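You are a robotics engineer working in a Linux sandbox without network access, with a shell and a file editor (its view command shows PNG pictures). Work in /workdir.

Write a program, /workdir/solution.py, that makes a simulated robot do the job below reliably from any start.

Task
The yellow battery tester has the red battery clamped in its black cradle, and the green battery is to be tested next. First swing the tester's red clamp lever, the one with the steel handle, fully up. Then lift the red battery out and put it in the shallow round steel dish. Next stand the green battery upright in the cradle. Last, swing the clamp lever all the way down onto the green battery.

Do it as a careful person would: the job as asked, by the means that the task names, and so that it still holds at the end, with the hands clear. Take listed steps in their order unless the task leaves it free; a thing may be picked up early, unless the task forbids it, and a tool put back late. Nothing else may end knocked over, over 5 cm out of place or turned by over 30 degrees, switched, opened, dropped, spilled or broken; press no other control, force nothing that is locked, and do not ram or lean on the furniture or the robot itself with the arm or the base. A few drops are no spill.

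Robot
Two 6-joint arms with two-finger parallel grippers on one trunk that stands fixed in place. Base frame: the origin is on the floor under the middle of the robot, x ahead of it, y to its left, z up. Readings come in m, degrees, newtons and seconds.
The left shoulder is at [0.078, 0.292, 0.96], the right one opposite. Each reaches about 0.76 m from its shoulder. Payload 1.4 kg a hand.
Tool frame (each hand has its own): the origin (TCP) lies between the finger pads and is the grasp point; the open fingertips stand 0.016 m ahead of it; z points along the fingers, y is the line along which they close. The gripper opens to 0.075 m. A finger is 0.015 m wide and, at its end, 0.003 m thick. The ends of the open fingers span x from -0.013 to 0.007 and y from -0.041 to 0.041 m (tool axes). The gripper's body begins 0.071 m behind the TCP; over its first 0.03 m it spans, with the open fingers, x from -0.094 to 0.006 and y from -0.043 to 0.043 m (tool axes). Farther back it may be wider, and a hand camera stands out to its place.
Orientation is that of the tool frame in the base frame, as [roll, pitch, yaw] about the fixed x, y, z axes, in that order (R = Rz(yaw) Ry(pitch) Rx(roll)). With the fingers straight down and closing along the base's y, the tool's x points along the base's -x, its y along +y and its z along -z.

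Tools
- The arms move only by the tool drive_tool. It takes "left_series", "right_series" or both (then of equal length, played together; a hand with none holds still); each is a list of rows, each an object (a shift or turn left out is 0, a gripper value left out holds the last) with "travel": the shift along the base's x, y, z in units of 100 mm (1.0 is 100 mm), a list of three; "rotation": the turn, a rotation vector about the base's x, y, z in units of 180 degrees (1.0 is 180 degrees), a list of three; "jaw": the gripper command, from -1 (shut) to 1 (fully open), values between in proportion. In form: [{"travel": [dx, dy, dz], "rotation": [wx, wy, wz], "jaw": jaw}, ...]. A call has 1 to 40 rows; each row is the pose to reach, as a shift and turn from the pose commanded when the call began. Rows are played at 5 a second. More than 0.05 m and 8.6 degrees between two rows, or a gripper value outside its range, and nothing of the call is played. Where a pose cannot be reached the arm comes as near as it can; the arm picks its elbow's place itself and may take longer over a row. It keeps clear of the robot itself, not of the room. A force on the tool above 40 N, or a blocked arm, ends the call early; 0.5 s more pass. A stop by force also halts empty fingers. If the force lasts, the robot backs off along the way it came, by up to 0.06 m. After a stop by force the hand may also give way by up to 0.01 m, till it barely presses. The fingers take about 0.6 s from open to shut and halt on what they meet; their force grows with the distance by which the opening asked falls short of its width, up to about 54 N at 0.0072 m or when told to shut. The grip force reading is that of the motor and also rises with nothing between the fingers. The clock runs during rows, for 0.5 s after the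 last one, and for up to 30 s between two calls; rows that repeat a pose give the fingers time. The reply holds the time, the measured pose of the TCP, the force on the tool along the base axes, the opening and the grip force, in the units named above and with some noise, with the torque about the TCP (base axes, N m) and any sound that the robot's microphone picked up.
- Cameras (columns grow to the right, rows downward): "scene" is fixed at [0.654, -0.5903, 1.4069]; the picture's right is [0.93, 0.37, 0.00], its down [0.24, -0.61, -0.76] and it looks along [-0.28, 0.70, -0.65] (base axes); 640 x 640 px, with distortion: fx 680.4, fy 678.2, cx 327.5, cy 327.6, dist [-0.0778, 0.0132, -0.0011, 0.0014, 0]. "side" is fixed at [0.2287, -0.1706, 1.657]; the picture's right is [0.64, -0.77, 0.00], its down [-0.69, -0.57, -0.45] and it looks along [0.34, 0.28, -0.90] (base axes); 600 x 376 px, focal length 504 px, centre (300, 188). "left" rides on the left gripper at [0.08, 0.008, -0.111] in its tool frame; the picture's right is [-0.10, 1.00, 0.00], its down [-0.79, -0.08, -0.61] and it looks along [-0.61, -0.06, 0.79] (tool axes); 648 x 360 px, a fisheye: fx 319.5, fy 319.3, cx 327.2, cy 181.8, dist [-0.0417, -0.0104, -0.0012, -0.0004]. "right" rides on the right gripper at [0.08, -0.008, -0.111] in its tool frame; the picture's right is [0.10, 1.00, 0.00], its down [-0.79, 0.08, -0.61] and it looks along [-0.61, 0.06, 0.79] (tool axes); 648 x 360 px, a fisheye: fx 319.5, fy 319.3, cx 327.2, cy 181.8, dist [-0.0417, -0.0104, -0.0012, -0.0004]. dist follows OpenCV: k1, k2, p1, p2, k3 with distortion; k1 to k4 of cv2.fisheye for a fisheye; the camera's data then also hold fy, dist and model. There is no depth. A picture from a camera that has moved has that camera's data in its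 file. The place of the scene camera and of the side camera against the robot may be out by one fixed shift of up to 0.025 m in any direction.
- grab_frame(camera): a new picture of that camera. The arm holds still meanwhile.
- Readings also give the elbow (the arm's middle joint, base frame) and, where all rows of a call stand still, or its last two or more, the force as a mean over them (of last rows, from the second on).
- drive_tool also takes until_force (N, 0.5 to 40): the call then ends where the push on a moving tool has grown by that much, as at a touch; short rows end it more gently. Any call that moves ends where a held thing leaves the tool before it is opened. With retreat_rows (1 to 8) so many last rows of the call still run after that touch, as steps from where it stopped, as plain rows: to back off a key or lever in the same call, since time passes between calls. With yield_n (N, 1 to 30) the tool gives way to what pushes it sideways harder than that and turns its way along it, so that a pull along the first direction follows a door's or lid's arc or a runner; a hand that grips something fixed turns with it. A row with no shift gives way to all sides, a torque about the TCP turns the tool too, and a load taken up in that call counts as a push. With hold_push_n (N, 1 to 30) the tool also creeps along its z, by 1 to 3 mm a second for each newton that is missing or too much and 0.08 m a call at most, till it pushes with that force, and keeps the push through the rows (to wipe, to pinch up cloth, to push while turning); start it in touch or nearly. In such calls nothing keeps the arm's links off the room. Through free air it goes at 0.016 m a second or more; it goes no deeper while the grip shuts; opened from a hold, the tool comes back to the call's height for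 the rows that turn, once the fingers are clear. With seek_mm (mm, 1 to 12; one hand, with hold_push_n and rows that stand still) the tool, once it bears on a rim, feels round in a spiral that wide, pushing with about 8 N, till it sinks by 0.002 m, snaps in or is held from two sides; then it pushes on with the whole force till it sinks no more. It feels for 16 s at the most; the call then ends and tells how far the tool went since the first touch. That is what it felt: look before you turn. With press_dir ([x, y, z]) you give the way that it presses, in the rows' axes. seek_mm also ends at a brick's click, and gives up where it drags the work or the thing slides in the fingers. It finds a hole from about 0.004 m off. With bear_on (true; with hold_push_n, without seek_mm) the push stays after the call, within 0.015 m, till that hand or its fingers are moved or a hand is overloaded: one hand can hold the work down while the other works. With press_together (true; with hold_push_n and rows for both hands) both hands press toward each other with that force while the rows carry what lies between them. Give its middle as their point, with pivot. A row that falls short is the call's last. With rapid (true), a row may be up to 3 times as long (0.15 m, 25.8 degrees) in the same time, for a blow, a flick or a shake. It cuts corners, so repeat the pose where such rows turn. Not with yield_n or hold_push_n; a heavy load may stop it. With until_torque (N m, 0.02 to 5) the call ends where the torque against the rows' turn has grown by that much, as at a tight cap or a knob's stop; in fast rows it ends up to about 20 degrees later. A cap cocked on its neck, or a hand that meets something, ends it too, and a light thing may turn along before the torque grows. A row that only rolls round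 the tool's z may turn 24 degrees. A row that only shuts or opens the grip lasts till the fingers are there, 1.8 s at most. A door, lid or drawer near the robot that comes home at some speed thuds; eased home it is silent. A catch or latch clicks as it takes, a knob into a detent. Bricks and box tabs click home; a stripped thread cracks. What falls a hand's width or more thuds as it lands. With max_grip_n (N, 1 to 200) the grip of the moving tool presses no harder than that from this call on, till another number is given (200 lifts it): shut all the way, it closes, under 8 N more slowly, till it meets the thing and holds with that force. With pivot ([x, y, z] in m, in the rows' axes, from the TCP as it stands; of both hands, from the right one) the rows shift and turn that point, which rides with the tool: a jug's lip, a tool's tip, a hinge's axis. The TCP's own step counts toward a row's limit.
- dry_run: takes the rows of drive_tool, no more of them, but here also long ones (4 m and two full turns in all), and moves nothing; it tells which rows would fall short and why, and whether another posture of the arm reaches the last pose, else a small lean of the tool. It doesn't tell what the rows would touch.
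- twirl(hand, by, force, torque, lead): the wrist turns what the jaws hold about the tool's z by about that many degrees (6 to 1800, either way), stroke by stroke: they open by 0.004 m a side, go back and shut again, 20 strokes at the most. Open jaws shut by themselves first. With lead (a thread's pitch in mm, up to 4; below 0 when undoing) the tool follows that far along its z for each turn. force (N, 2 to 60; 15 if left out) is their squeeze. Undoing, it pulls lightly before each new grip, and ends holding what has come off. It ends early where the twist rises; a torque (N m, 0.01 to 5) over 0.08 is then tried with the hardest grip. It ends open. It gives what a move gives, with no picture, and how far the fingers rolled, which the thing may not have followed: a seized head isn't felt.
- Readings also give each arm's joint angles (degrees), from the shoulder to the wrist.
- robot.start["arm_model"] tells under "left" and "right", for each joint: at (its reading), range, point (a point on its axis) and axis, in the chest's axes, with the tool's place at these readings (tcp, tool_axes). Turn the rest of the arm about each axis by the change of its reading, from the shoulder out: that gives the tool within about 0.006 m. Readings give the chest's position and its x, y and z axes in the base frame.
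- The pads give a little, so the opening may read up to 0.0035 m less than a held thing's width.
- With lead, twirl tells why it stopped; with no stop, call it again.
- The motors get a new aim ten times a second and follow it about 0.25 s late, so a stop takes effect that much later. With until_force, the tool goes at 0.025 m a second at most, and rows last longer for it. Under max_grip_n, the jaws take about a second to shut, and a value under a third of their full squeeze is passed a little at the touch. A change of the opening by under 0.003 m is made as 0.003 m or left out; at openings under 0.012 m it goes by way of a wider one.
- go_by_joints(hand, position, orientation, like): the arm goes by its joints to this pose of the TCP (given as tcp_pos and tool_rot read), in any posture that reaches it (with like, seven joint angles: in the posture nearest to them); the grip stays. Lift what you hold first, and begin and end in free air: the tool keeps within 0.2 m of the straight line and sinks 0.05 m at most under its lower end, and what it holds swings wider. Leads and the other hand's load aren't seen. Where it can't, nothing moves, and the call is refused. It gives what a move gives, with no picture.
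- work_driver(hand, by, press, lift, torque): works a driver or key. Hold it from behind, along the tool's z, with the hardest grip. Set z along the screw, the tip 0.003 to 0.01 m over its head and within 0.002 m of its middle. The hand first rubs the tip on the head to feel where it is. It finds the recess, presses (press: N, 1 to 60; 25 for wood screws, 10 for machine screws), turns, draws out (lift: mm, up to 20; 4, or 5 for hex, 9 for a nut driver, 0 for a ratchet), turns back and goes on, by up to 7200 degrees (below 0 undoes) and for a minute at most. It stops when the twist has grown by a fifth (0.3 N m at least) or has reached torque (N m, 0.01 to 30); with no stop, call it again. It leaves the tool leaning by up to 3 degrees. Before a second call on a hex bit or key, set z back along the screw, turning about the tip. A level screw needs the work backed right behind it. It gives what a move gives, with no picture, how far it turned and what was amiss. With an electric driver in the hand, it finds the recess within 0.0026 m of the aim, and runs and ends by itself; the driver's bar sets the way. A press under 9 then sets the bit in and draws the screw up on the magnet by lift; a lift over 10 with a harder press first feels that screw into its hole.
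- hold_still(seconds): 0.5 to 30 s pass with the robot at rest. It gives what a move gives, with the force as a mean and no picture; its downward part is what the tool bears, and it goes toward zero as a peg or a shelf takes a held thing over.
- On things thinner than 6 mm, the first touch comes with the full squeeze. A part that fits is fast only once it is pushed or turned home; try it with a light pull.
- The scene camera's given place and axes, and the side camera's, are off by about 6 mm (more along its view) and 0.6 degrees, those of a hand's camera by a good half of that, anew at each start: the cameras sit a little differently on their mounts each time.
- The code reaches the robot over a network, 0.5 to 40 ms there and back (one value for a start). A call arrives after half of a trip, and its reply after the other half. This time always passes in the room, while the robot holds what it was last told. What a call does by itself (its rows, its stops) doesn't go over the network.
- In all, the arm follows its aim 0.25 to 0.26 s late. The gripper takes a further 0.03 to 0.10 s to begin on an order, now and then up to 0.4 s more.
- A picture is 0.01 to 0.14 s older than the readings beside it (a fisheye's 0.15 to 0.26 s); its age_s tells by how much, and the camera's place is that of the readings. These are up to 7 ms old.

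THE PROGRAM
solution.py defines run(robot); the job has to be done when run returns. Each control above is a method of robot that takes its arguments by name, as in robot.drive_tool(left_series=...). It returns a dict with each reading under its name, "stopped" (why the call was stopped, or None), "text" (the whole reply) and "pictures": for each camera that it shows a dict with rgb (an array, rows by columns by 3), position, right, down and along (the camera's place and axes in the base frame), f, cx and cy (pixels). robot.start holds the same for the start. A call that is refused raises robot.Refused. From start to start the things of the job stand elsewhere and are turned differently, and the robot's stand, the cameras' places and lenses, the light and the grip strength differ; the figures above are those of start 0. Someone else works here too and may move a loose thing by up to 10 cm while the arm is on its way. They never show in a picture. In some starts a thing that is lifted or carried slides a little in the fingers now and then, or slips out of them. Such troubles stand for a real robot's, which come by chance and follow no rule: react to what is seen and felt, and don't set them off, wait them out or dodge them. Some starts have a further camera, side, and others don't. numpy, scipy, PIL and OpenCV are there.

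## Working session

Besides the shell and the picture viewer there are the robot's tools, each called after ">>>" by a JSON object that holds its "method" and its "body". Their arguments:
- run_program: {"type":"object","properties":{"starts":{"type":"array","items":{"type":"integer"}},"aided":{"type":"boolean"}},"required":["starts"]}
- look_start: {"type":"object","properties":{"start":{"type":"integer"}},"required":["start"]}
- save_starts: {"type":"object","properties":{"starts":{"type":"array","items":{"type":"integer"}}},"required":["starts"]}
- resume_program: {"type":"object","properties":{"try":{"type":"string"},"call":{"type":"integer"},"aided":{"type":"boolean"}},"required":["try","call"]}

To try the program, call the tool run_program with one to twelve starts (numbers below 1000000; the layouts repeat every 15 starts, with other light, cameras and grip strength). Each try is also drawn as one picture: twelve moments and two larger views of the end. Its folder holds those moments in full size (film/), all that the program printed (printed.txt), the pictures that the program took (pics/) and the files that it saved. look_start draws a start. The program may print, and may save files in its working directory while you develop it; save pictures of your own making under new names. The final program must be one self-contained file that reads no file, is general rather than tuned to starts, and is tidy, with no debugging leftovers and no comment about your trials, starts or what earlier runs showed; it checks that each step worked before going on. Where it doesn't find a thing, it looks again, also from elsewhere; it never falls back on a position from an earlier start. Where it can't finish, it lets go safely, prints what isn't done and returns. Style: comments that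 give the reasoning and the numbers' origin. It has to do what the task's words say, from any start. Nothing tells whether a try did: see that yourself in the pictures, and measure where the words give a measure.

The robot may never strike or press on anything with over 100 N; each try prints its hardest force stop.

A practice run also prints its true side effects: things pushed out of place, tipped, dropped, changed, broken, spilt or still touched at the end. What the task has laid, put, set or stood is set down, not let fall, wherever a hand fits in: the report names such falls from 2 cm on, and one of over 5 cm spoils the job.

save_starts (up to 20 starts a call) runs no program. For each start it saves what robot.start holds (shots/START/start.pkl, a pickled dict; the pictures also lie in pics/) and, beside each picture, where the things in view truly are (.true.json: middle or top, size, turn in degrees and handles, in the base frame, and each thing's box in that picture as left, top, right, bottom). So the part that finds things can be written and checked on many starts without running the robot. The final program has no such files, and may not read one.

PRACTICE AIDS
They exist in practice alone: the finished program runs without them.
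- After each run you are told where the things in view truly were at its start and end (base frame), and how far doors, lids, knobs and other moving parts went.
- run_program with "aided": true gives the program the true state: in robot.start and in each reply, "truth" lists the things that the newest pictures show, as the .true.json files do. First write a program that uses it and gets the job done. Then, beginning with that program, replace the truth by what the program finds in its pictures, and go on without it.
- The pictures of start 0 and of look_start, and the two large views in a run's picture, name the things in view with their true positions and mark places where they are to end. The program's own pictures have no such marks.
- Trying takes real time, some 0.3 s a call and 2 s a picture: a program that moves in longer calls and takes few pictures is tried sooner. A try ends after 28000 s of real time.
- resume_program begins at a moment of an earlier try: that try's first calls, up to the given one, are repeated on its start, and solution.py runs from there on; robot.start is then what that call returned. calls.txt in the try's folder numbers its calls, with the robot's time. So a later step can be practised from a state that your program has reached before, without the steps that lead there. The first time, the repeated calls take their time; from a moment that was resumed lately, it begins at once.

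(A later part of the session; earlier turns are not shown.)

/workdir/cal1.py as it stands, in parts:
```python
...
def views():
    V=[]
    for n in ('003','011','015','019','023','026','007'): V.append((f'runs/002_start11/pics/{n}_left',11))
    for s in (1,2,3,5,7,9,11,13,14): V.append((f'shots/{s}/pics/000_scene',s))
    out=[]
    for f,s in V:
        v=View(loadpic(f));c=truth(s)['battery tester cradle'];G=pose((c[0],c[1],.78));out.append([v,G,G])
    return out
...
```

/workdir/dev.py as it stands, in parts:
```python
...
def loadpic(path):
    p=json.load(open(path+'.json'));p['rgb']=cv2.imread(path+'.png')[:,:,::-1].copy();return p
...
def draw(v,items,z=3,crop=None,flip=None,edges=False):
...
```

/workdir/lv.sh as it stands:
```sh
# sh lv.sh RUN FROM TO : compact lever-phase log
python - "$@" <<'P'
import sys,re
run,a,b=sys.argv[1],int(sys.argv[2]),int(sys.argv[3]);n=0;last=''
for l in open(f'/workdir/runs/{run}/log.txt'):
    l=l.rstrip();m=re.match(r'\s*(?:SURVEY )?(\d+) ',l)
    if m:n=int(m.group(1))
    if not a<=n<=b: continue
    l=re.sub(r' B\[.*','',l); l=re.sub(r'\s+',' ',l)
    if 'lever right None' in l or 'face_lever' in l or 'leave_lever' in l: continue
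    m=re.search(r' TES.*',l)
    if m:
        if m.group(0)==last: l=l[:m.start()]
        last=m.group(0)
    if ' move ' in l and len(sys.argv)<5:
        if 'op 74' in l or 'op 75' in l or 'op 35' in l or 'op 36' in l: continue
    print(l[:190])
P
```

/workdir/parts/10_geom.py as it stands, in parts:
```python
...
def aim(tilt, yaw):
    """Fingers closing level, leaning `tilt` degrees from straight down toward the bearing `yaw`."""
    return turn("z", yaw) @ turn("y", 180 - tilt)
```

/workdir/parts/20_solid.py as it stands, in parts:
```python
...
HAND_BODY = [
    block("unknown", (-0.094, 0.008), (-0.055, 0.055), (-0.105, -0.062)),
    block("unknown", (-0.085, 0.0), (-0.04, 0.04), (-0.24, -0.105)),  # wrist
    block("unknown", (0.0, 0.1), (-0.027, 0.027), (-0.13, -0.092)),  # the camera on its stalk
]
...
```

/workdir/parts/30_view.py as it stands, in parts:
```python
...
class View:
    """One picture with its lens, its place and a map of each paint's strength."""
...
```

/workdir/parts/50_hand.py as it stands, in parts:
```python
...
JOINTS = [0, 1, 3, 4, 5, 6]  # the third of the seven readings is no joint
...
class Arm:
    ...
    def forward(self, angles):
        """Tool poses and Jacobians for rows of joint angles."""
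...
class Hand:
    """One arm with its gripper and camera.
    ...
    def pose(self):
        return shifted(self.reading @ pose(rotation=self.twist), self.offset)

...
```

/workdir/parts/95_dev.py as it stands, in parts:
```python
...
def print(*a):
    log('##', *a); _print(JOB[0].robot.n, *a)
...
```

```bash
cd /workdir; sed -n '/hold_tester/,$p' runs/013_start0/log.txt | sed 's/  */ /g' | sed 's/B\[0.601, 0.168, 0.81\] t0//g' | tail -38 | cut -c1-220
```

```text
 19 t30 r move [ -20. -110.5 47.1] err [3.3 0.7 3. ] [ 0.4 -0.7 0. ] F [ 2. 2. -0.] My 0.06 op 0.0 str 
 20 t31 r move [ -25.3 -111.8 41.3] err [-2. -0.6 -2.8] [-0.4 0.2 -0.1] F [ 1. 0. -1.] My -0.08 op 0.0 str 
 21 t32 r move [ -23.8 -112.2 43.4] err [-0.5 -1. -0.7] [0. 0.4 0. ] F [-1. 0. -1.] My -0.01 op 0.0 str 
 22 right loc tester sh 0.87 n 205 d [2.8 0.3 0.1] [ 0.4 -0.1 0.2] LEV 1.2 B[0.6, 0.074, 0.837] t0  TES [0.621, 0.03, 0.826] -90.0 t0
 23 t34 r move [ -20.6 -109.5 39.4] err [2.6 1.8 3.3] [ 0.1 -0.6 -0.1] F [-2. -0. 2.] My 0.10 op 0.0 str [-0.1 0. 0. 0. -0.3 -0. ]
 24 t37 r move [ -22.8 -110.9 36.8] err [ 0.4 0.4 -1.3] [-0. -0.3 0.2] F [3. 1. 9.] My -0.08 op 0.0 str [0. 4. 2.6 7.3 1.4 0. ]
 25 t39 l move [ -6.9 44.8 145.1] err [-1.1 0.2 -2.9] [0.2 0.6 0.2] F [-1. 0. 2.] My 0.02 op 75.1 str 
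 26 left loc tester sh 0.00 n 0 d [0. 0. 0.] [0. 0. 0.] LEV 1.2 B[0.6, 0.074, 0.837] t0  TES [0.621, 0.03, 0.826] -90.0 t0
 27 t41 l move [ -1.4 28.2 118.3] err [-1.2 1.4 -2.8] [ 0.2 0.8 -0. ] F [-2. -0. 2.] My 0.04 op 61.9 str 
 28 t42 l move [ 1. 27. 119.1] err [ 1.2 0.2 -2. ] [-0.1 -0.1 0.2] F [ 3. 0. -2.] My 0.04 op 61.9 str 
 29 left loc tester sh 0.97 n 29 d [ 1.1 -0.8 3.4] [-0.9 -0.2 1.4] LEV 1.2 B[0.6, 0.074, 0.837] t0  TES [0.621, 0.03, 0.826] -90.0 t0
 30 t44 l move [ 10. 1. 113.9] err [1.7 1. 3.3] [-0.1 -0.6 0.1] F [-6. 1. 1.] My 0.03 op 61.9 str 
 31 t45 l move [ 7.1 0.8 107.9] err [-1.2 0.8 -2.7] [0.2 0.6 0. ] F [-0. 1. 2.] My 0.02 op 61.9 str 
 32 t46 l move [ 7.7 0.1 108.5] err [-0.6 0.1 -2.1] [-0.1 0.3 0. ] F [ 0. -1. -2.] My -0.04 op 61.9 str 
 33 t46 l move [ 9.4 0. 111.9] err [ 1.1 -0. 1.3] [ 0.2 -0.5 -0.3] F [-3. 1. -0.] My 0.03 op 61.9 str 
 34 left loc tester sh 0.94 n 30 d [ 1. -4.7 0.7] [-0.8 0.7 1.3] LEV 1.2 B[0.6, 0.074, 0.837] t0  TES [0.621, 0.03, 0.826] -90.0 t0
 35 grip 39.4 F 53.4
 37 |sc LEV 1.2 B[0.599, 0.074, 0.837] t0  TES [0.62, 0.03, 0.826] -90.0 t0 |le LEV 1.2 B[0.599, 0.074, 0.837] t0  TES [0.62, 0.03, 0.826] -90.0 t0 R [0.5834, -0.0348, 0.8113]
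 38 t49 l move [ 10. -0.1 112.8] err [-0.2 -0. -0.1] [-0.1 0.2 -0.1] F [1. 0. 0.] My -0.12 op 39.4 str [ 0. 0.1 0.1 0.8 -0.1 0.8]
 40 |sc LEV 1.2 B[0.599, 0.074, 0.837] t0  TES [0.62, 0.03, 0.826] -90.0 t0 |le LEV 1.2 B[0.599, 0.074, 0.837] t0  TES [0.62, 0.03, 0.826] -90.0 t0 R [0.5833, -0.0348, 0.8113]
 41 t50 l move [ 9.9 0. 112.7] err [-0.1 0.1 -0.1] [0.1 0.1 0.2] F [ 3. -1. 0.] My -0.20 op 39.4 str [ 0. 0.2 0.2 1.7 -0.2 1.5]
 43 |sc LEV 1.2 B[0.599, 0.074, 0.837] t0  TES [0.62, 0.03, 0.826] -90.0 t0 |le LEV 1.2 B[0.599, 0.074, 0.837] t0  TES [0.62, 0.03, 0.826] -90.0 t0 R [0.5833, -0.0348, 0.8113]
 44 t51 l move [ 9.5 0.4 112.4] err [-0.4 0.4 -0.3] [0. 0.6 0.6] F [ 3. -1. 1.] My -0.24 op 39.1 str [ 0. 0.3 0.3 2.5 -0.3 2.3]
 46 |sc LEV 1.2 B[0.599, 0.074, 0.837] t0  TES [0.62, 0.03, 0.826] -90.0 t0 |le LEV 1.2 B[0.599, 0.074, 0.837] t0  TES [0.62, 0.03, 0.826] -90.0 t0 R [0.5833, -0.0348, 0.8113]
 47 t52 l move [ 9.2 0.6 112.5] err [-0.3 0.2 0.1] [-0.1 0.4 0.2] F [ 6. -0. -0.] My -0.25 op 39.1 str [ 0. 0.4 0.4 3.4 -0.4 3.1]
 49 |sc LEV 1.3 B[0.599, 0.074, 0.837] t0  TES [0.62, 0.03, 0.826] -90.0 t0 |le LEV 1.3 B[0.599, 0.074, 0.837] t0  TES [0.62, 0.03, 0.826] -90.0 t0 R [0.5833, -0.0349, 0.8113]
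 50 t53 l move [ 9. 0.7 112.2] err [-0.2 0.1 -0.3] [-0. 0.3 0.2] F [ 6. -1. 0.] My -0.38 op 39.1 str [ 0. 0.5 0.5 4.2 -0.5 3.8]
 52 |sc LEV 1.3 B[0.599, 0.074, 0.837] t0  TES [0.62, 0.03, 0.826] -90.0 t0 |le LEV 1.3 B[0.599, 0.074, 0.837] t0  TES [0.62, 0.03, 0.826] -90.0 t0 R [0.5833, -0.0349, 0.8113]
 53 t54 l move [ 8.6 0.4 112.2] err [-0.4 -0.3 -0. ] [-0.1 0.2 0.1] F [ 8. -0. -1.] My -0.40 op 39.1 str [ 0. 0.6 0.6 5.1 -0.6 4.6]
 55 |sc LEV 1.3 B[0.599, 0.074, 0.837] t0  TES [0.62, 0.03, 0.826] -90.0 t0 |le LEV 1.3 B[0.599, 0.074, 0.837] t0  TES [0.62, 0.03, 0.826] -90.0 t0 R [0.5833, -0.0349, 0.8113]
 56 t55 l move [ 8.6 0.7 112.1] err [-0. 0.3 -0.1] [0.2 0.3 0.1] F [ 3. -1. -0.] My -0.57 op 39.1 str [ 0. 0.7 0.7 5.9 -0.7 5.4]
 58 |sc LEV 1.4 B[0.599, 0.074, 0.837] t0  TES [0.62, 0.03, 0.826] -90.0 t0 |le LEV 1.4 B[0.599, 0.074, 0.837] t0  TES [0.62, 0.03, 0.826] -90.0 t0 R [0.5833, -0.0349, 0.8114]
 59 t56 l move [ 8.3 0.6 112.1] err [-0.3 -0.1 -0. ] [-0. 0.4 0.3] F [ 7. -1. 1.] My -0.61 op 38.8 str [ 0. 0.8 0.8 6.8 -0.8 6.1]
 61 |sc LEV 1.5 B[0.599, 0.074, 0.837] t0  TES [0.62, 0.03, 0.826] -90.0 t0 |le LEV 1.5 B[0.599, 0.074, 0.837] t0  TES [0.62, 0.03, 0.826] -90.0 t0 R [0.5832, -0.0349, 0.8114]
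 62 t57 l move [ 7.5 1.3 111.8] err [-0.8 0.7 -0.3] [0. 0.5 0.3] F [-1. -2. 0.] My -0.59 op 38.8 str [ 0. 0.9 0.9 7.5 -0.9 6.8]
 64 |sc LEV 1.7 B[0.598, 0.074, 0.837] t0  TES [0.619, 0.03, 0.826] -90.0 t0 |le LEV 1.7 B[0.598, 0.074, 0.837] t0  TES [0.619, 0.03, 0.826] -90.0 t0 R [0.5832, -0.0349, 0.8113]
 65 t59 l move [ 9.4 1.1 112.6] err [ 1.9 -0.2 0.8] [ 0.3 -1.4 -0.6] F [ 3. -1. -0.] My 0.19 op 38.8 str 
 68 |sc LEV 1.2 B[0.599, 0.075, 0.837] t0  TES [0.62, 0.03, 0.826] -90.0 t0 |le LEV 1.2 B[0.599, 0.075, 0.837] t0  TES [0.62, 0.03, 0.826] -90.0 t0 R [0.5831, -0.035, 0.8113]
```

```bash
cd /workdir; sh lv.sh 010_start0 268 293 a | cut -c1-150; python - <<'E'
from dev import *
import pickle
st,calls=pickle.load(open('/workdir/runs/013_start0/calls.pkl','rb'))
class Rb: pass
rb=Rb();rb.start=pickle.load(open('shots/0/start.pkl','rb'));h=Hand(rb,'left')
for n,k,o in calls:
    if n in (35,38,44,50,56,59,62,65):
        q=np.radians(o['left_joint angles'])[JOINTS];J=h.arm.forward(q[None])[1][0]
        print(n,np.degrees(q).round(1),'tau',(J.T@np.r_[o['left_ft_force'],o['left_ft_torque']]).round(2),o['left_ft_force'],o['left_ft_torque'])
E
```

```text
 268 left loc tester sh 0.92 n 238 d [ 2.1 2.2 -0. ] [ 0.9 -0.2 -1.2] LEV 1.2
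 269 lever scene [0.96, 0.64] LEV 1.2
 271 lever left [1.79, 0.89] LEV 1.2
 > work_catch [1]
 > pinch_lever [np.float64(59.04440308827066), 200]
 272 t334 l move [-45.5 1.6 130.5] err [-4.1 2.9 -3.2] [ 1.3 0.6 -1. ] F [ 4. -2. -0.] My 0.06 op 36.0 str
 273 t335 l move [-41.6 1.2 134.6] err [-0.4 1.4 0.9] [ 0.6 -0.1 -0.4] F [-5. 2. 0.] My 0.03 op 36.0 str
 274 left loc tester sh 0.84 n 76 d [ 3.1 -3.2 -4.8] [-0.4 0. -0.1] LEV 1.2
 275 t337 l move [-22.8 1.5 118.2] err [-1.3 2. -3.7] [ 0.8 0.7 -0.3] F [-4. 2. 1.] My -0.02 op 36.0 str
 276 t338 l move [-22.5 -1.5 119.2] err [-1.9 -1. -2.7] [ 0.5 0.4 -0.7] F [ 5. -2. -1.] My -0.02 op 36.0 str
 277 t339 l move [-22.4 2.4 120.1] err [-0.7 2.7 -1.8] [ 0.7 0.1 -0.1] F [ 4. -2. -1.] My -0.02 op 36.0 str
 278 t340 l move [-20. -1. 122.7] err [ 0.7 -1.2 0.8] [ 0.3 -0.4 -0.5] F [-2. 2. -1.] My 0.02 op 36.0 str
 279 left loc tester sh 0.83 n 86 d [-0.1 -0.5 0.2] [ 0.1 0.2 -0.1] LEV 1.2
 280 t342 l move [-13.8 1.1 112.1] err [-2.6 2. -3.6] [ 0.5 0.5 -0.3] F [-6. 1. -1.] My -0.05 op 36.0 str
 281 t343 l move [ -9.1 -0.1 116.2] err [ 1.5 -0.5 0.5] [ 0.3 -0.3 -0.4] F [-5. 1. 0.] My 0.01 op 36.0 str
 282 t344 l move [-11.7 1.1 114.3] err [-0.6 1.4 -1.4] [ 0.6 -0.1 -0. ] F [ 6. -2. -1.] My 0.09 op 36.0 str
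 283 t345 l move [-12.3 0.4 113.7] err [-1.4 0.9 -2. ] [ 0.6 0.5 -0.4] F [-4. 1. 1.] My -0.08 op 36.0 str
 284 t346 l move [-12.3 0.6 113.2] err [-1.3 1.1 -2.5] [ 0.5 0.2 -0.2] F [ 4. -2. -2.] My 0.02 op 36.0 str
 285 grip 7.1 F 54.2
 286 t348 l move [-11.6 2.8 116.9] err [-0.7 1.6 -0.4] [0.3 0.1 0.2] F [-5. 2. 0.] My 0.26 op 7.1 str [ 0. 0.1 -0.2 0. -0.3 0. ]
 287 t349 l move [ -9.6 2.5 121.8] err [-1.1 1.4 0.3] [0.1 0.1 0. ] F [-5. 1. 1.] My -0.04 op 7.1 str [ 0. 0.5 -0.7 0.1 -0.3 0.1]
 288 t350 l move [ -7.8 2.6 126.1] err [-1.9 1.7 0.7] [ 0.5 0.8 -0. ] F [ 9. -4. 7.] My -0.05 op 7.1 str [ 0. 0.5 -0.1 -1. -0.4 0.3]
 289 t351 l move [ -6.5 2.6 127.3] err [ 1.3 -0.4 1.2] [-0.2 -0.8 -0. ] F [-4. 1. 0.] My -0.06 op 7.1 str
 291 t354 l move [-32.3 2. 148.6] err [-0.6 0.2 -3.6] [ 0.3 0.1 -0.4] F [-0. -0. -2.] My -0.10 op 33.0 str
 292 t356 l move [-76.1 2.6 153. ] err [-0.3 2.8 -2. ] [ 0.5 -0.3 -0.8] F [ 8. -2. 1.] My -0.05 op 74.5 str
 293 left loc tester sh 0.93 n 247 d [-2.1 2.8 4.8] [ 0.3 -0.2 -0.5] LEV 13.9
35 [ 10.   54.9  65.6  14.1  32.6 -36.7] tau [-0.68  0.05 -0.19 -0.21  0.14 -0.11] [1.2, 0.8, -0.4] [-0.13, -0.07, -0.03]
38 [ 10.   54.9  65.7  14.1  32.6 -36.4] tau [-0.54 -0.34 -0.48 -0.35  0.08 -0.15] [1.3, 0.5, 0.2] [-0.12, -0.12, -0.03]
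44 [ 10.   54.7  66.   13.9  33.1 -35.5] tau [-0.21 -1.04 -1.39 -0.91  0.14 -0.29] [3.4, -1.1, 0.9] [-0.15, -0.24, 0.05]
50 [ 10.   54.6  66.1  13.9  33.3 -34.7] tau [-1.03 -1.09 -1.94 -1.39  0.61 -0.53] [6.1, -0.8, 0.4] [-0.08, -0.38, 0.1]
56 [ 10.   54.6  66.   14.1  33.5 -34.3] tau [-0.4  -0.76 -1.27 -1.06  0.35 -0.57] [3.1, -0.7, -0.1] [-0.08, -0.57, 0.09]
59 [ 10.   54.6  66.1  14.   33.6 -33.8] tau [-1.17 -1.51 -2.51 -1.82  0.76 -0.8 ] [7.3, -1.0, 0.6] [0.0, -0.61, 0.08]
62 [ 10.   54.5  66.1  14.3  33.7 -33.4] tau [ 1.08 -0.51 -0.35 -0.43 -0.12 -0.31] [-1.4, -1.9, 0.0] [-0.08, -0.59, 0.28]
65 [ 10.1  54.5  66.   14.3  33.8 -34.7] tau [-0.38  0.05 -0.46 -0.29  0.27  0.1 ] [3.0, -0.7, -0.2] [-0.06, 0.19, 0.09]
```

```bash
cd /workdir; ls runs/013_start0/pics | tail -12 | tr '\n' ' '; python - <<'E'
from dev import *
import pickle
st,calls=pickle.load(open('/workdir/runs/013_start0/calls.pkl','rb'))
V=pickle.load(open('/workdir/runs/013_start0/views.pkl','rb'))
fs=sorted(glob.glob('runs/013_start0/pics/*_scene.png'))
v=View(loadpic(fs[-2][:-4]));v.T=[x[2] for x in V if x[1]=='scene'][0]
te=[x[5] for x in V if x[1]=='left' and x[3]=='tester'][0]
R=te@pose((-.0228,-.1109,.0368),aim(45,45));L=te@pose((.008,.001,.112),aim(70,-72))
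a=draw(v,[(HAND_BODY[2:],R),(HAND_BODY[2:],L)],z=3,crop=(300,150,620,470))
b=cv2.imread(glob.glob('runs/013_start0/film/10_*')[0]);print(b.shape)
cv2.imwrite('v/a.png',a)
E
```

```text
067_scene.json 067_scene.png 068_left.json 068_left.png 070_scene.json 070_scene.png 071_left.json 071_left.png 074_scene.json 074_scene.png 075_left.json 075_left.png (400, 640, 3)
```

View /workdir/v/a.png

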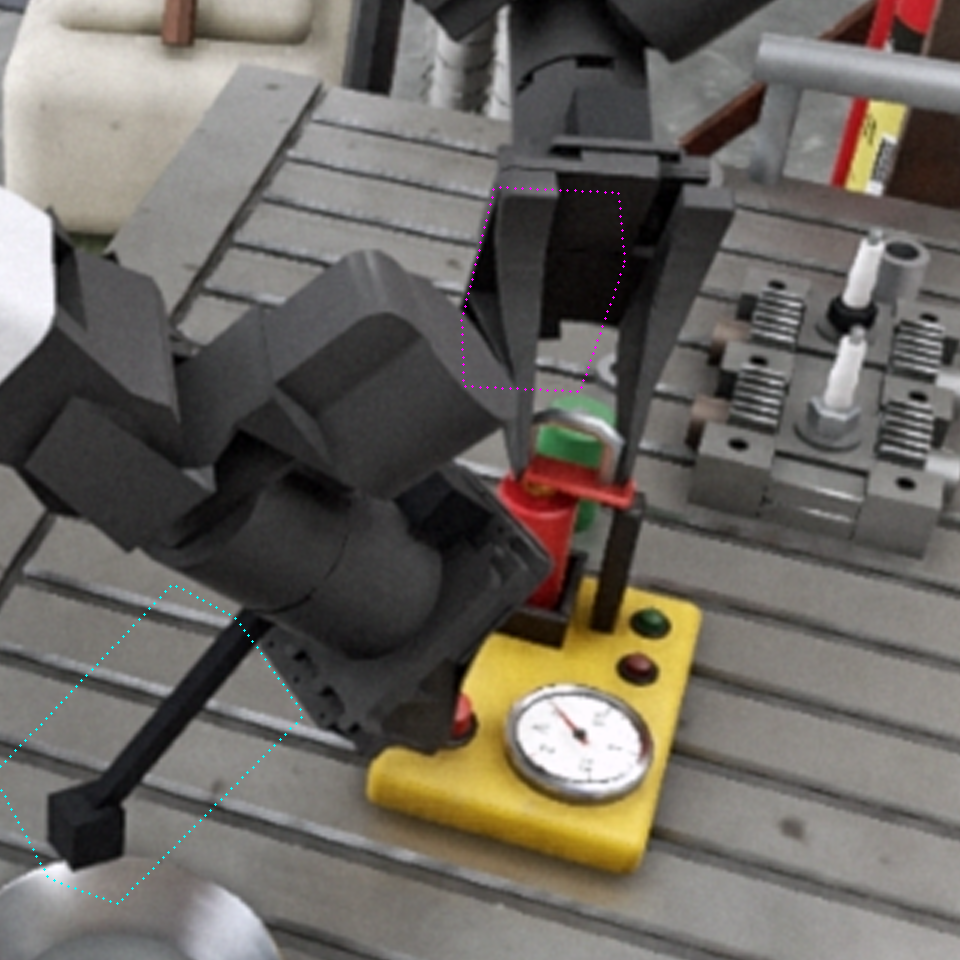

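```bash
cd /workdir && ls -la . parts exp runs && wc -l parts/*.py && cat parts/10_geom.py parts/20_solid.py
```

```text
.:
total 196
drwxr-xr-x 10 agent agent  4096 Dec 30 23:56 .
drwxr-xr-x 22 root  root   4096 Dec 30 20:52 ..
-rw-r--r--  1 agent agent    77 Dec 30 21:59 build.sh
-rw-r--r--  1 agent agent  3255 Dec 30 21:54 cal.pkl
-rw-r--r--  1 agent agent  2504 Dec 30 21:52 cal1.py
-rw-r--r--  1 agent agent  1936 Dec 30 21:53 cal2.py
-rw-r--r--  1 agent agent  1082 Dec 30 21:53 cal3.py
-rw-r--r--  1 agent agent  3081 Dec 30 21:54 cal4.py
-rw-r--r--  1 agent agent   768 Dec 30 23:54 catch.py
-rw-r--r--  1 agent agent  2084 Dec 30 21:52 dev.py
drwxr-xr-x  2 agent agent  4096 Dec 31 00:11 exp
-rw-r--r--  1 agent agent  1148 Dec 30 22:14 ident.py
-rw-r--r--  1 agent agent  1419 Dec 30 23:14 ident2.py
-rw-r--r--  1 agent agent  2338 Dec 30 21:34 kin.py
-rw-r--r--  1 agent agent   698 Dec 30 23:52 lv.sh
-rw-r--r--  1 agent agent  2423 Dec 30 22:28 o1.txt
-rw-r--r--  1 agent agent  2479 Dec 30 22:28 o2.txt
drwxr-xr-x  2 agent agent  4096 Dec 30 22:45 old
drwxr-xr-x  2 agent agent  4096 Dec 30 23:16 parts
drwxr-xr-x  2 agent agent  4096 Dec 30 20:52 pics
drwxr-xr-x 31 agent agent  4096 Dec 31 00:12 runs
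drwxr-xr-x 22 agent agent  4096 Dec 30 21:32 shots
-rw-r--r--  1 agent agent 76889 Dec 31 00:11 solution.py
drwxr-xr-x  3 agent agent  4096 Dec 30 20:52 start0
-rw-r--r--  1 agent agent   691 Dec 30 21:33 summ.py
-rw-r--r--  1 agent agent  1162 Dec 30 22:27 t_find.py
-rw-r--r--  1 agent agent   978 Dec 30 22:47 t_off.py
-rw-r--r--  1 agent agent  3149 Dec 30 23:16 t_plan.py
-rw-r--r--  1 agent agent   736 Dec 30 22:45 t_reach.py
drwxr-xr-x  2 agent agent  4096 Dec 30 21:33 v
-rw-r--r--  1 agent agent   470 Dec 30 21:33 zoom.py

exp:
total 20
drwxr-xr-x  2 agent agent 4096 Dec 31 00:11 .
drwxr-xr-x 10 agent agent 4096 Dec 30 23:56 ..
-rw-r--r--  1 agent agent  620 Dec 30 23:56 e1.py
-rw-r--r--  1 agent agent  663 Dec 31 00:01 e2.py
-rw-r--r--  1 agent agent  975 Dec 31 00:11 e3.py

parts:
total 96
drwxr-xr-x  2 agent agent  4096 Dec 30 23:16 .
drwxr-xr-x 10 agent agent  4096 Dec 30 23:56 ..
-rw-r--r--  1 agent agent  2019 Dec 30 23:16 10_geom.py
-rw-r--r--  1 agent agent  5960 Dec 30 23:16 20_solid.py
-rw-r--r--  1 agent agent 14548 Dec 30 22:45 30_view.py
-rw-r--r--  1 agent agent  6827 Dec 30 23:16 40_find.py
-rw-r--r--  1 agent agent 11810 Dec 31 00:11 50_hand.py
-rw-r--r--  1 agent agent  3947 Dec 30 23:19 60_bench.py
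-rw-r--r--  1 agent agent 25734 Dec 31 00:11 70_job.py
-rw-r--r--  1 agent agent  5069 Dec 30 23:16 95_dev.py

runs:
total 124
drwxr-xr-x 31 agent agent 4096 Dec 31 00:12 .
drwxr-xr-x 10 agent agent 4096 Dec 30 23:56 ..
drwxr-xr-x  4 agent agent 4096 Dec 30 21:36 002_start11
drwxr-xr-x  4 agent agent 4096 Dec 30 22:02 003_start13
drwxr-xr-x  4 agent agent 4096 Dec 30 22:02 003_start3
drwxr-xr-x  4 agent agent 4096 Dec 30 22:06 004_start11
drwxr-xr-x  4 agent agent 4096 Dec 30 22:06 004_start3
drwxr-xr-x  4 agent agent 4096 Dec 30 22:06 004_start8
drwxr-xr-x  4 agent agent 4096 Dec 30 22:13 005_start8
drwxr-xr-x  4 agent agent 4096 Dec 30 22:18 006_start13
drwxr-xr-x  4 agent agent 4096 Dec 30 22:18 006_start8
drwxr-xr-x  4 agent agent 4096 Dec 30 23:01 007_start13
drwxr-xr-x  4 agent agent 4096 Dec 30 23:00 007_start8
drwxr-xr-x  4 agent agent 4096 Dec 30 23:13 008_start13
drwxr-xr-x  4 agent agent 4096 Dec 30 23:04 008_start2
drwxr-xr-x  4 agent agent 4096 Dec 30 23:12 008_start8
drwxr-xr-x  4 agent agent 4096 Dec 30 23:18 009_start0
drwxr-xr-x  4 agent agent 4096 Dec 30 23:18 009_start1
drwxr-xr-x  4 agent agent 4096 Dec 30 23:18 009_start13
drwxr-xr-x  4 agent agent 4096 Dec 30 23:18 009_start2
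drwxr-xr-x  4 agent agent 4096 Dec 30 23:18 009_start6
drwxr-xr-x  4 agent agent 4096 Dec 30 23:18 009_start9
drwxr-xr-x  4 agent agent 4096 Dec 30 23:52 010_start0
drwxr-xr-x  4 agent agent 4096 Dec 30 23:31 010_start1
drwxr-xr-x  4 agent agent 4096 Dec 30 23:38 010_start13
drwxr-xr-x  4 agent agent 4096 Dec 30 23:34 010_start2
drwxr-xr-x  4 agent agent 4096 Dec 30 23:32 010_start6
drwxr-xr-x  4 agent agent 4096 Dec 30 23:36 010_start9
drwxr-xr-x  4 agent agent 4096 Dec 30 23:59 011_start0
drwxr-xr-x  4 agent agent 4096 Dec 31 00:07 012_start0
drwxr-xr-x  4 agent agent 4096 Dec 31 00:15 013_start0
   85 parts/10_geom.py
  113 parts/20_solid.py
  253 parts/30_view.py
  135 parts/40_find.py
  225 parts/50_hand.py
   88 parts/60_bench.py
  528 parts/70_job.py
   92 parts/95_dev.py
 1519 total
from functools import cached_property
from itertools import islice

import cv2
import numpy as np
from scipy.ndimage import gaussian_filter1d, map_coordinates
from scipy.spatial import ConvexHull
from scipy.spatial.transform import Rotation

# ---------------------------------------------------------------- poses (4 x 4 matrices)

UP = np.array([0.0, 0.0, 1.0])


def pose(position=(0, 0, 0), rotation=np.eye(3)):
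    T = np.eye(4)
    T[:3, :3], T[:3, 3] = rotation, position
    return T


def turn(axes, degrees):
    return Rotation.from_euler(axes, degrees, degrees=True).as_matrix()


def spin(vector):
    return Rotation.from_rotvec(vector).as_matrix()


def spin_of(R):
    return Rotation.from_matrix(R).as_rotvec()


def inv(T):
    return pose(-T[:3, :3].T @ T[:3, 3], T[:3, :3].T)


def apply(T, points):
    return np.asarray(points, float) @ T[:3, :3].T + T[:3, 3]


def shifted(T, by):
    return pose(T[:3, 3] + by, T[:3, :3])


def backed(T, distance):
    """A tool pose drawn back along its fingers."""
    return shifted(T, -distance * T[:3, 2])


def with_point(rotation, tool_point, point):
    """The tool pose with that rotation which has `tool_point` at `point`."""
    return pose(point - rotation @ tool_point, rotation)


def unit(v):
    return v / (np.linalg.norm(v, axis=-1, keepdims=True) + 1e-12)


def bearing(v):
    return np.degrees(np.arctan2(v[1], v[0]))


def wrap(degrees):
    return (degrees + 180) % 360 - 180


def lean(T):
    """Degrees between a pose's z and the vertical."""
    return np.degrees(np.arccos(np.clip(T[2, 2], -1, 1)))


def apart(a, b):
    """The level distance between two points."""
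    return np.hypot(a[0] - b[0], a[1] - b[1])


def gap(A, B):
    """Shift and rotation vector that take pose A to pose B."""
    return B[:3, 3] - A[:3, 3], spin_of(B[:3, :3] @ A[:3, :3].T)


def aim(tilt, yaw):
    """Fingers closing level, leaning `tilt` degrees from straight down toward the bearing `yaw`."""
    return turn("z", yaw) @ turn("y", 180 - tilt)


# ---------------------------------------------------------------- shapes

PAINTS = ["yellow", "red", "green", "dark"]  # paints whose edges can be measured


class Solid:
    """A convex piece of one paint. "plain" shows no paint; "unknown" hides whatever is behind it."""

    def __init__(self, paint, corners):
        self.paint, self.corners = paint, np.asarray(corners, float)
        self.faces = np.unique(ConvexHull(self.corners).equations.round(7), axis=0)

    def depth(self, origin, rays):
        """Distance along each ray to the solid; infinite where the ray misses it."""
        slope = rays @ self.faces[:, :3].T
        slope[slope == 0] = 1e-12
        t = -(self.faces[:, :3] @ origin + self.faces[:, 3]) / slope
        enter, leave = np.where(slope < 0, t, 0).max(1), np.where(slope > 0, t, np.inf).min(1)
        return np.where(enter < leave, enter, np.inf)

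    def distance(self, points):
        """How far the points lie outside (a little too low off edges); below 0 inside."""
        return (points @ self.faces[:, :3].T + self.faces[:, 3]).max(1)

    @cached_property
    def cloud(self):
        """Points on the surface, about 8 mm apart."""
        axes = [np.linspace(low, high, int((high - low) / 0.008) + 2)
                for low, high in zip(self.corners.min(0), self.corners.max(0))]
        grid = np.stack(np.meshgrid(*axes), -1).reshape(-1, 3)
        return np.vstack([self.corners[::3], grid[np.abs(self.distance(grid) + 0.002) < 0.003]])


def block(paint, xs, ys, zs, radius=0.0):
    """A box between these limits, its edges rounded by `radius`."""
    centres = np.array([(x, y, z) for x in xs for y in ys for z in zs], float)
    if radius == 0:
        return Solid(paint, centres)
    outward = np.sign(centres - centres.mean(0))
    octant = unit(np.array([(i, j, 3 - i - j) for i in range(4) for j in range(4 - i)], float))
    return Solid(paint, (centres[:, None] + radius * outward[:, None] * (octant - 1)).reshape(-1, 3))


def drum(paint, x, y, *rings, sides=32):
    """A round upright piece from its (radius, height) rings."""
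    angles = np.arange(sides) * 2 * np.pi / sides
    return Solid(paint, [(x + r * np.cos(a), y + r * np.sin(a), z) for r, z in rings for a in angles])


# Sizes in m, measured on the things themselves. The tester's frame has its origin on the bench
# under the middle of the cradle, x from the cradle to the lever's post, and z up.
BENCH = 0.78  # height of the bench top
CRADLE_FLOOR, CRADLE_RIM = 0.027, 0.039
HINGE = np.array([0.037, 0.0, 0.094])
LEVER_UP = 100.0  # degrees from lying on a battery to the upper stop
CELL_RADIUS, CELL_LENGTH = 0.0164, 0.0582  # a D cell without its plus nub
CELL_WEIGHT = 1.3  # N
DISH_RIM, DISH_HEIGHT, DISH_BASE, DISH_FLOOR = 0.0615, 0.027, 0.040, 0.004

TESTER_MIDDLE = np.array([0.021, -0.044, 0.015])
BUTTON = np.array([-0.0122, -0.0844, 0.0357])
TESTER = [
    block("yellow", (-0.0342, 0.076), (-0.1192, 0.031), (0, 0.0222), radius=0.006),
    *[block("plain", xs, ys, (0.0222, CRADLE_RIM)) for side in ((-0.0238, -0.019), (0.019, 0.0238))
      for xs, ys in ((side, (-0.0238, 0.0238)), ((-0.0238, 0.0238), side))],  # the cradle's walls
    block("plain", (-0.019, 0.019), (-0.019, 0.019), (0.0222, CRADLE_FLOOR)),
    block("plain", (0.0322, 0.0426), (-0.0068, 0.0068), (0.0222, 0.092)),  # post
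    drum("plain", 0.041, -0.0793, (0.0292, 0.0222), (0.0292, 0.0315)),  # dial
    drum("plain", *BUTTON[:2], (0.0133, 0.0222), (0.0133, 0.0253)),  # the test button's collar
    drum("red", *BUTTON[:2], (0.0096, 0.0253), (0.0096, BUTTON[2])),
    *[drum("plain", 0.0563, y, (0.0087, 0.0222), (0.0087, 0.024), (0.003, 0.031), sides=16)
      for y in (0.006, -0.024)],  # lamps
]
# The lever's frame has its origin in the hinge, and is the tester's when the lever is down.
LEVER = [
    block("red", (-0.0502, 0.0), (-0.0083, 0.0083), (-0.001, 0.0025)),
    drum("plain", -0.037, 0, (0.0075, -0.007), (0.0075, -0.001), sides=16),  # brass contact
    *[block("plain", xs, (-0.0034, 0.0034), (0.0025, 0.026)) for xs in ((-0.0495, -0.043), (-0.0155, -0.009))],
    Solid("plain", [(x, y, z) for y in (-0.0034, 0.0034)
                    for x, z in ((-0.0495, 0.026), (-0.040, 0.0335), (-0.0185, 0.0335), (-0.009, 0.026))]),
]
# A battery's frame has its origin in its middle and z toward its plus end.
CELL = {paint: [drum(paint, 0, 0, (CELL_RADIUS - 0.001, -CELL_LENGTH / 2), (CELL_RADIUS, 0.001 - CELL_LENGTH / 2),
                     (CELL_RADIUS, CELL_LENGTH / 2 - 0.001), (CELL_RADIUS - 0.001, CELL_LENGTH / 2))]
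        for paint in ("red", "green")}


def lever_pose(tester, angle):
    return tester @ pose(HINGE, turn("y", angle))


def gripper(opening, paint="unknown"):
    """The two wedge-shaped fingers and the slide behind them, in the tool's frame."""
    solids = [block("unknown", (-0.094, 0.008), (-opening / 2 - 0.032, opening / 2 + 0.032), (-0.1, -0.038))]
    for side in (-1, 1):
        # Cross-sections from the tip back: z, inner face, outer face, far edge.
        cuts = [[(x, side * (opening / 2 + y), z)
                 for x, y in ((0.006, inner), (0.006, outer), (far, inner), (far, inner + 0.002))]
                for z, inner, outer, far in ((0.0165, 0.0001, 0.0034, -0.0048), (-0.003, 0.0001, 0.0056, -0.0212),
                                             (-0.04, 0.0046, 0.0198, -0.0545))]
        solids += [Solid(paint, cuts[0] + cuts[1]), Solid(paint, cuts[1] + cuts[2])]
    return solids



# What else of a hand can touch things, from the robot's description and pictures of the other hand.
HAND_BODY = [
    block("unknown", (-0.094, 0.008), (-0.055, 0.055), (-0.105, -0.062)),
    block("unknown", (-0.085, 0.0), (-0.04, 0.04), (-0.24, -0.105)),  # wrist
    block("unknown", (0.0, 0.1), (-0.027, 0.027), (-0.13, -0.092)),  # the camera on its stalk
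]
DISH_WALL = drum("plain", 0, 0, (DISH_RIM, DISH_HEIGHT), ((DISH_BASE + DISH_RIM) / 2, DISH_HEIGHT / 2), sides=48).corners
```

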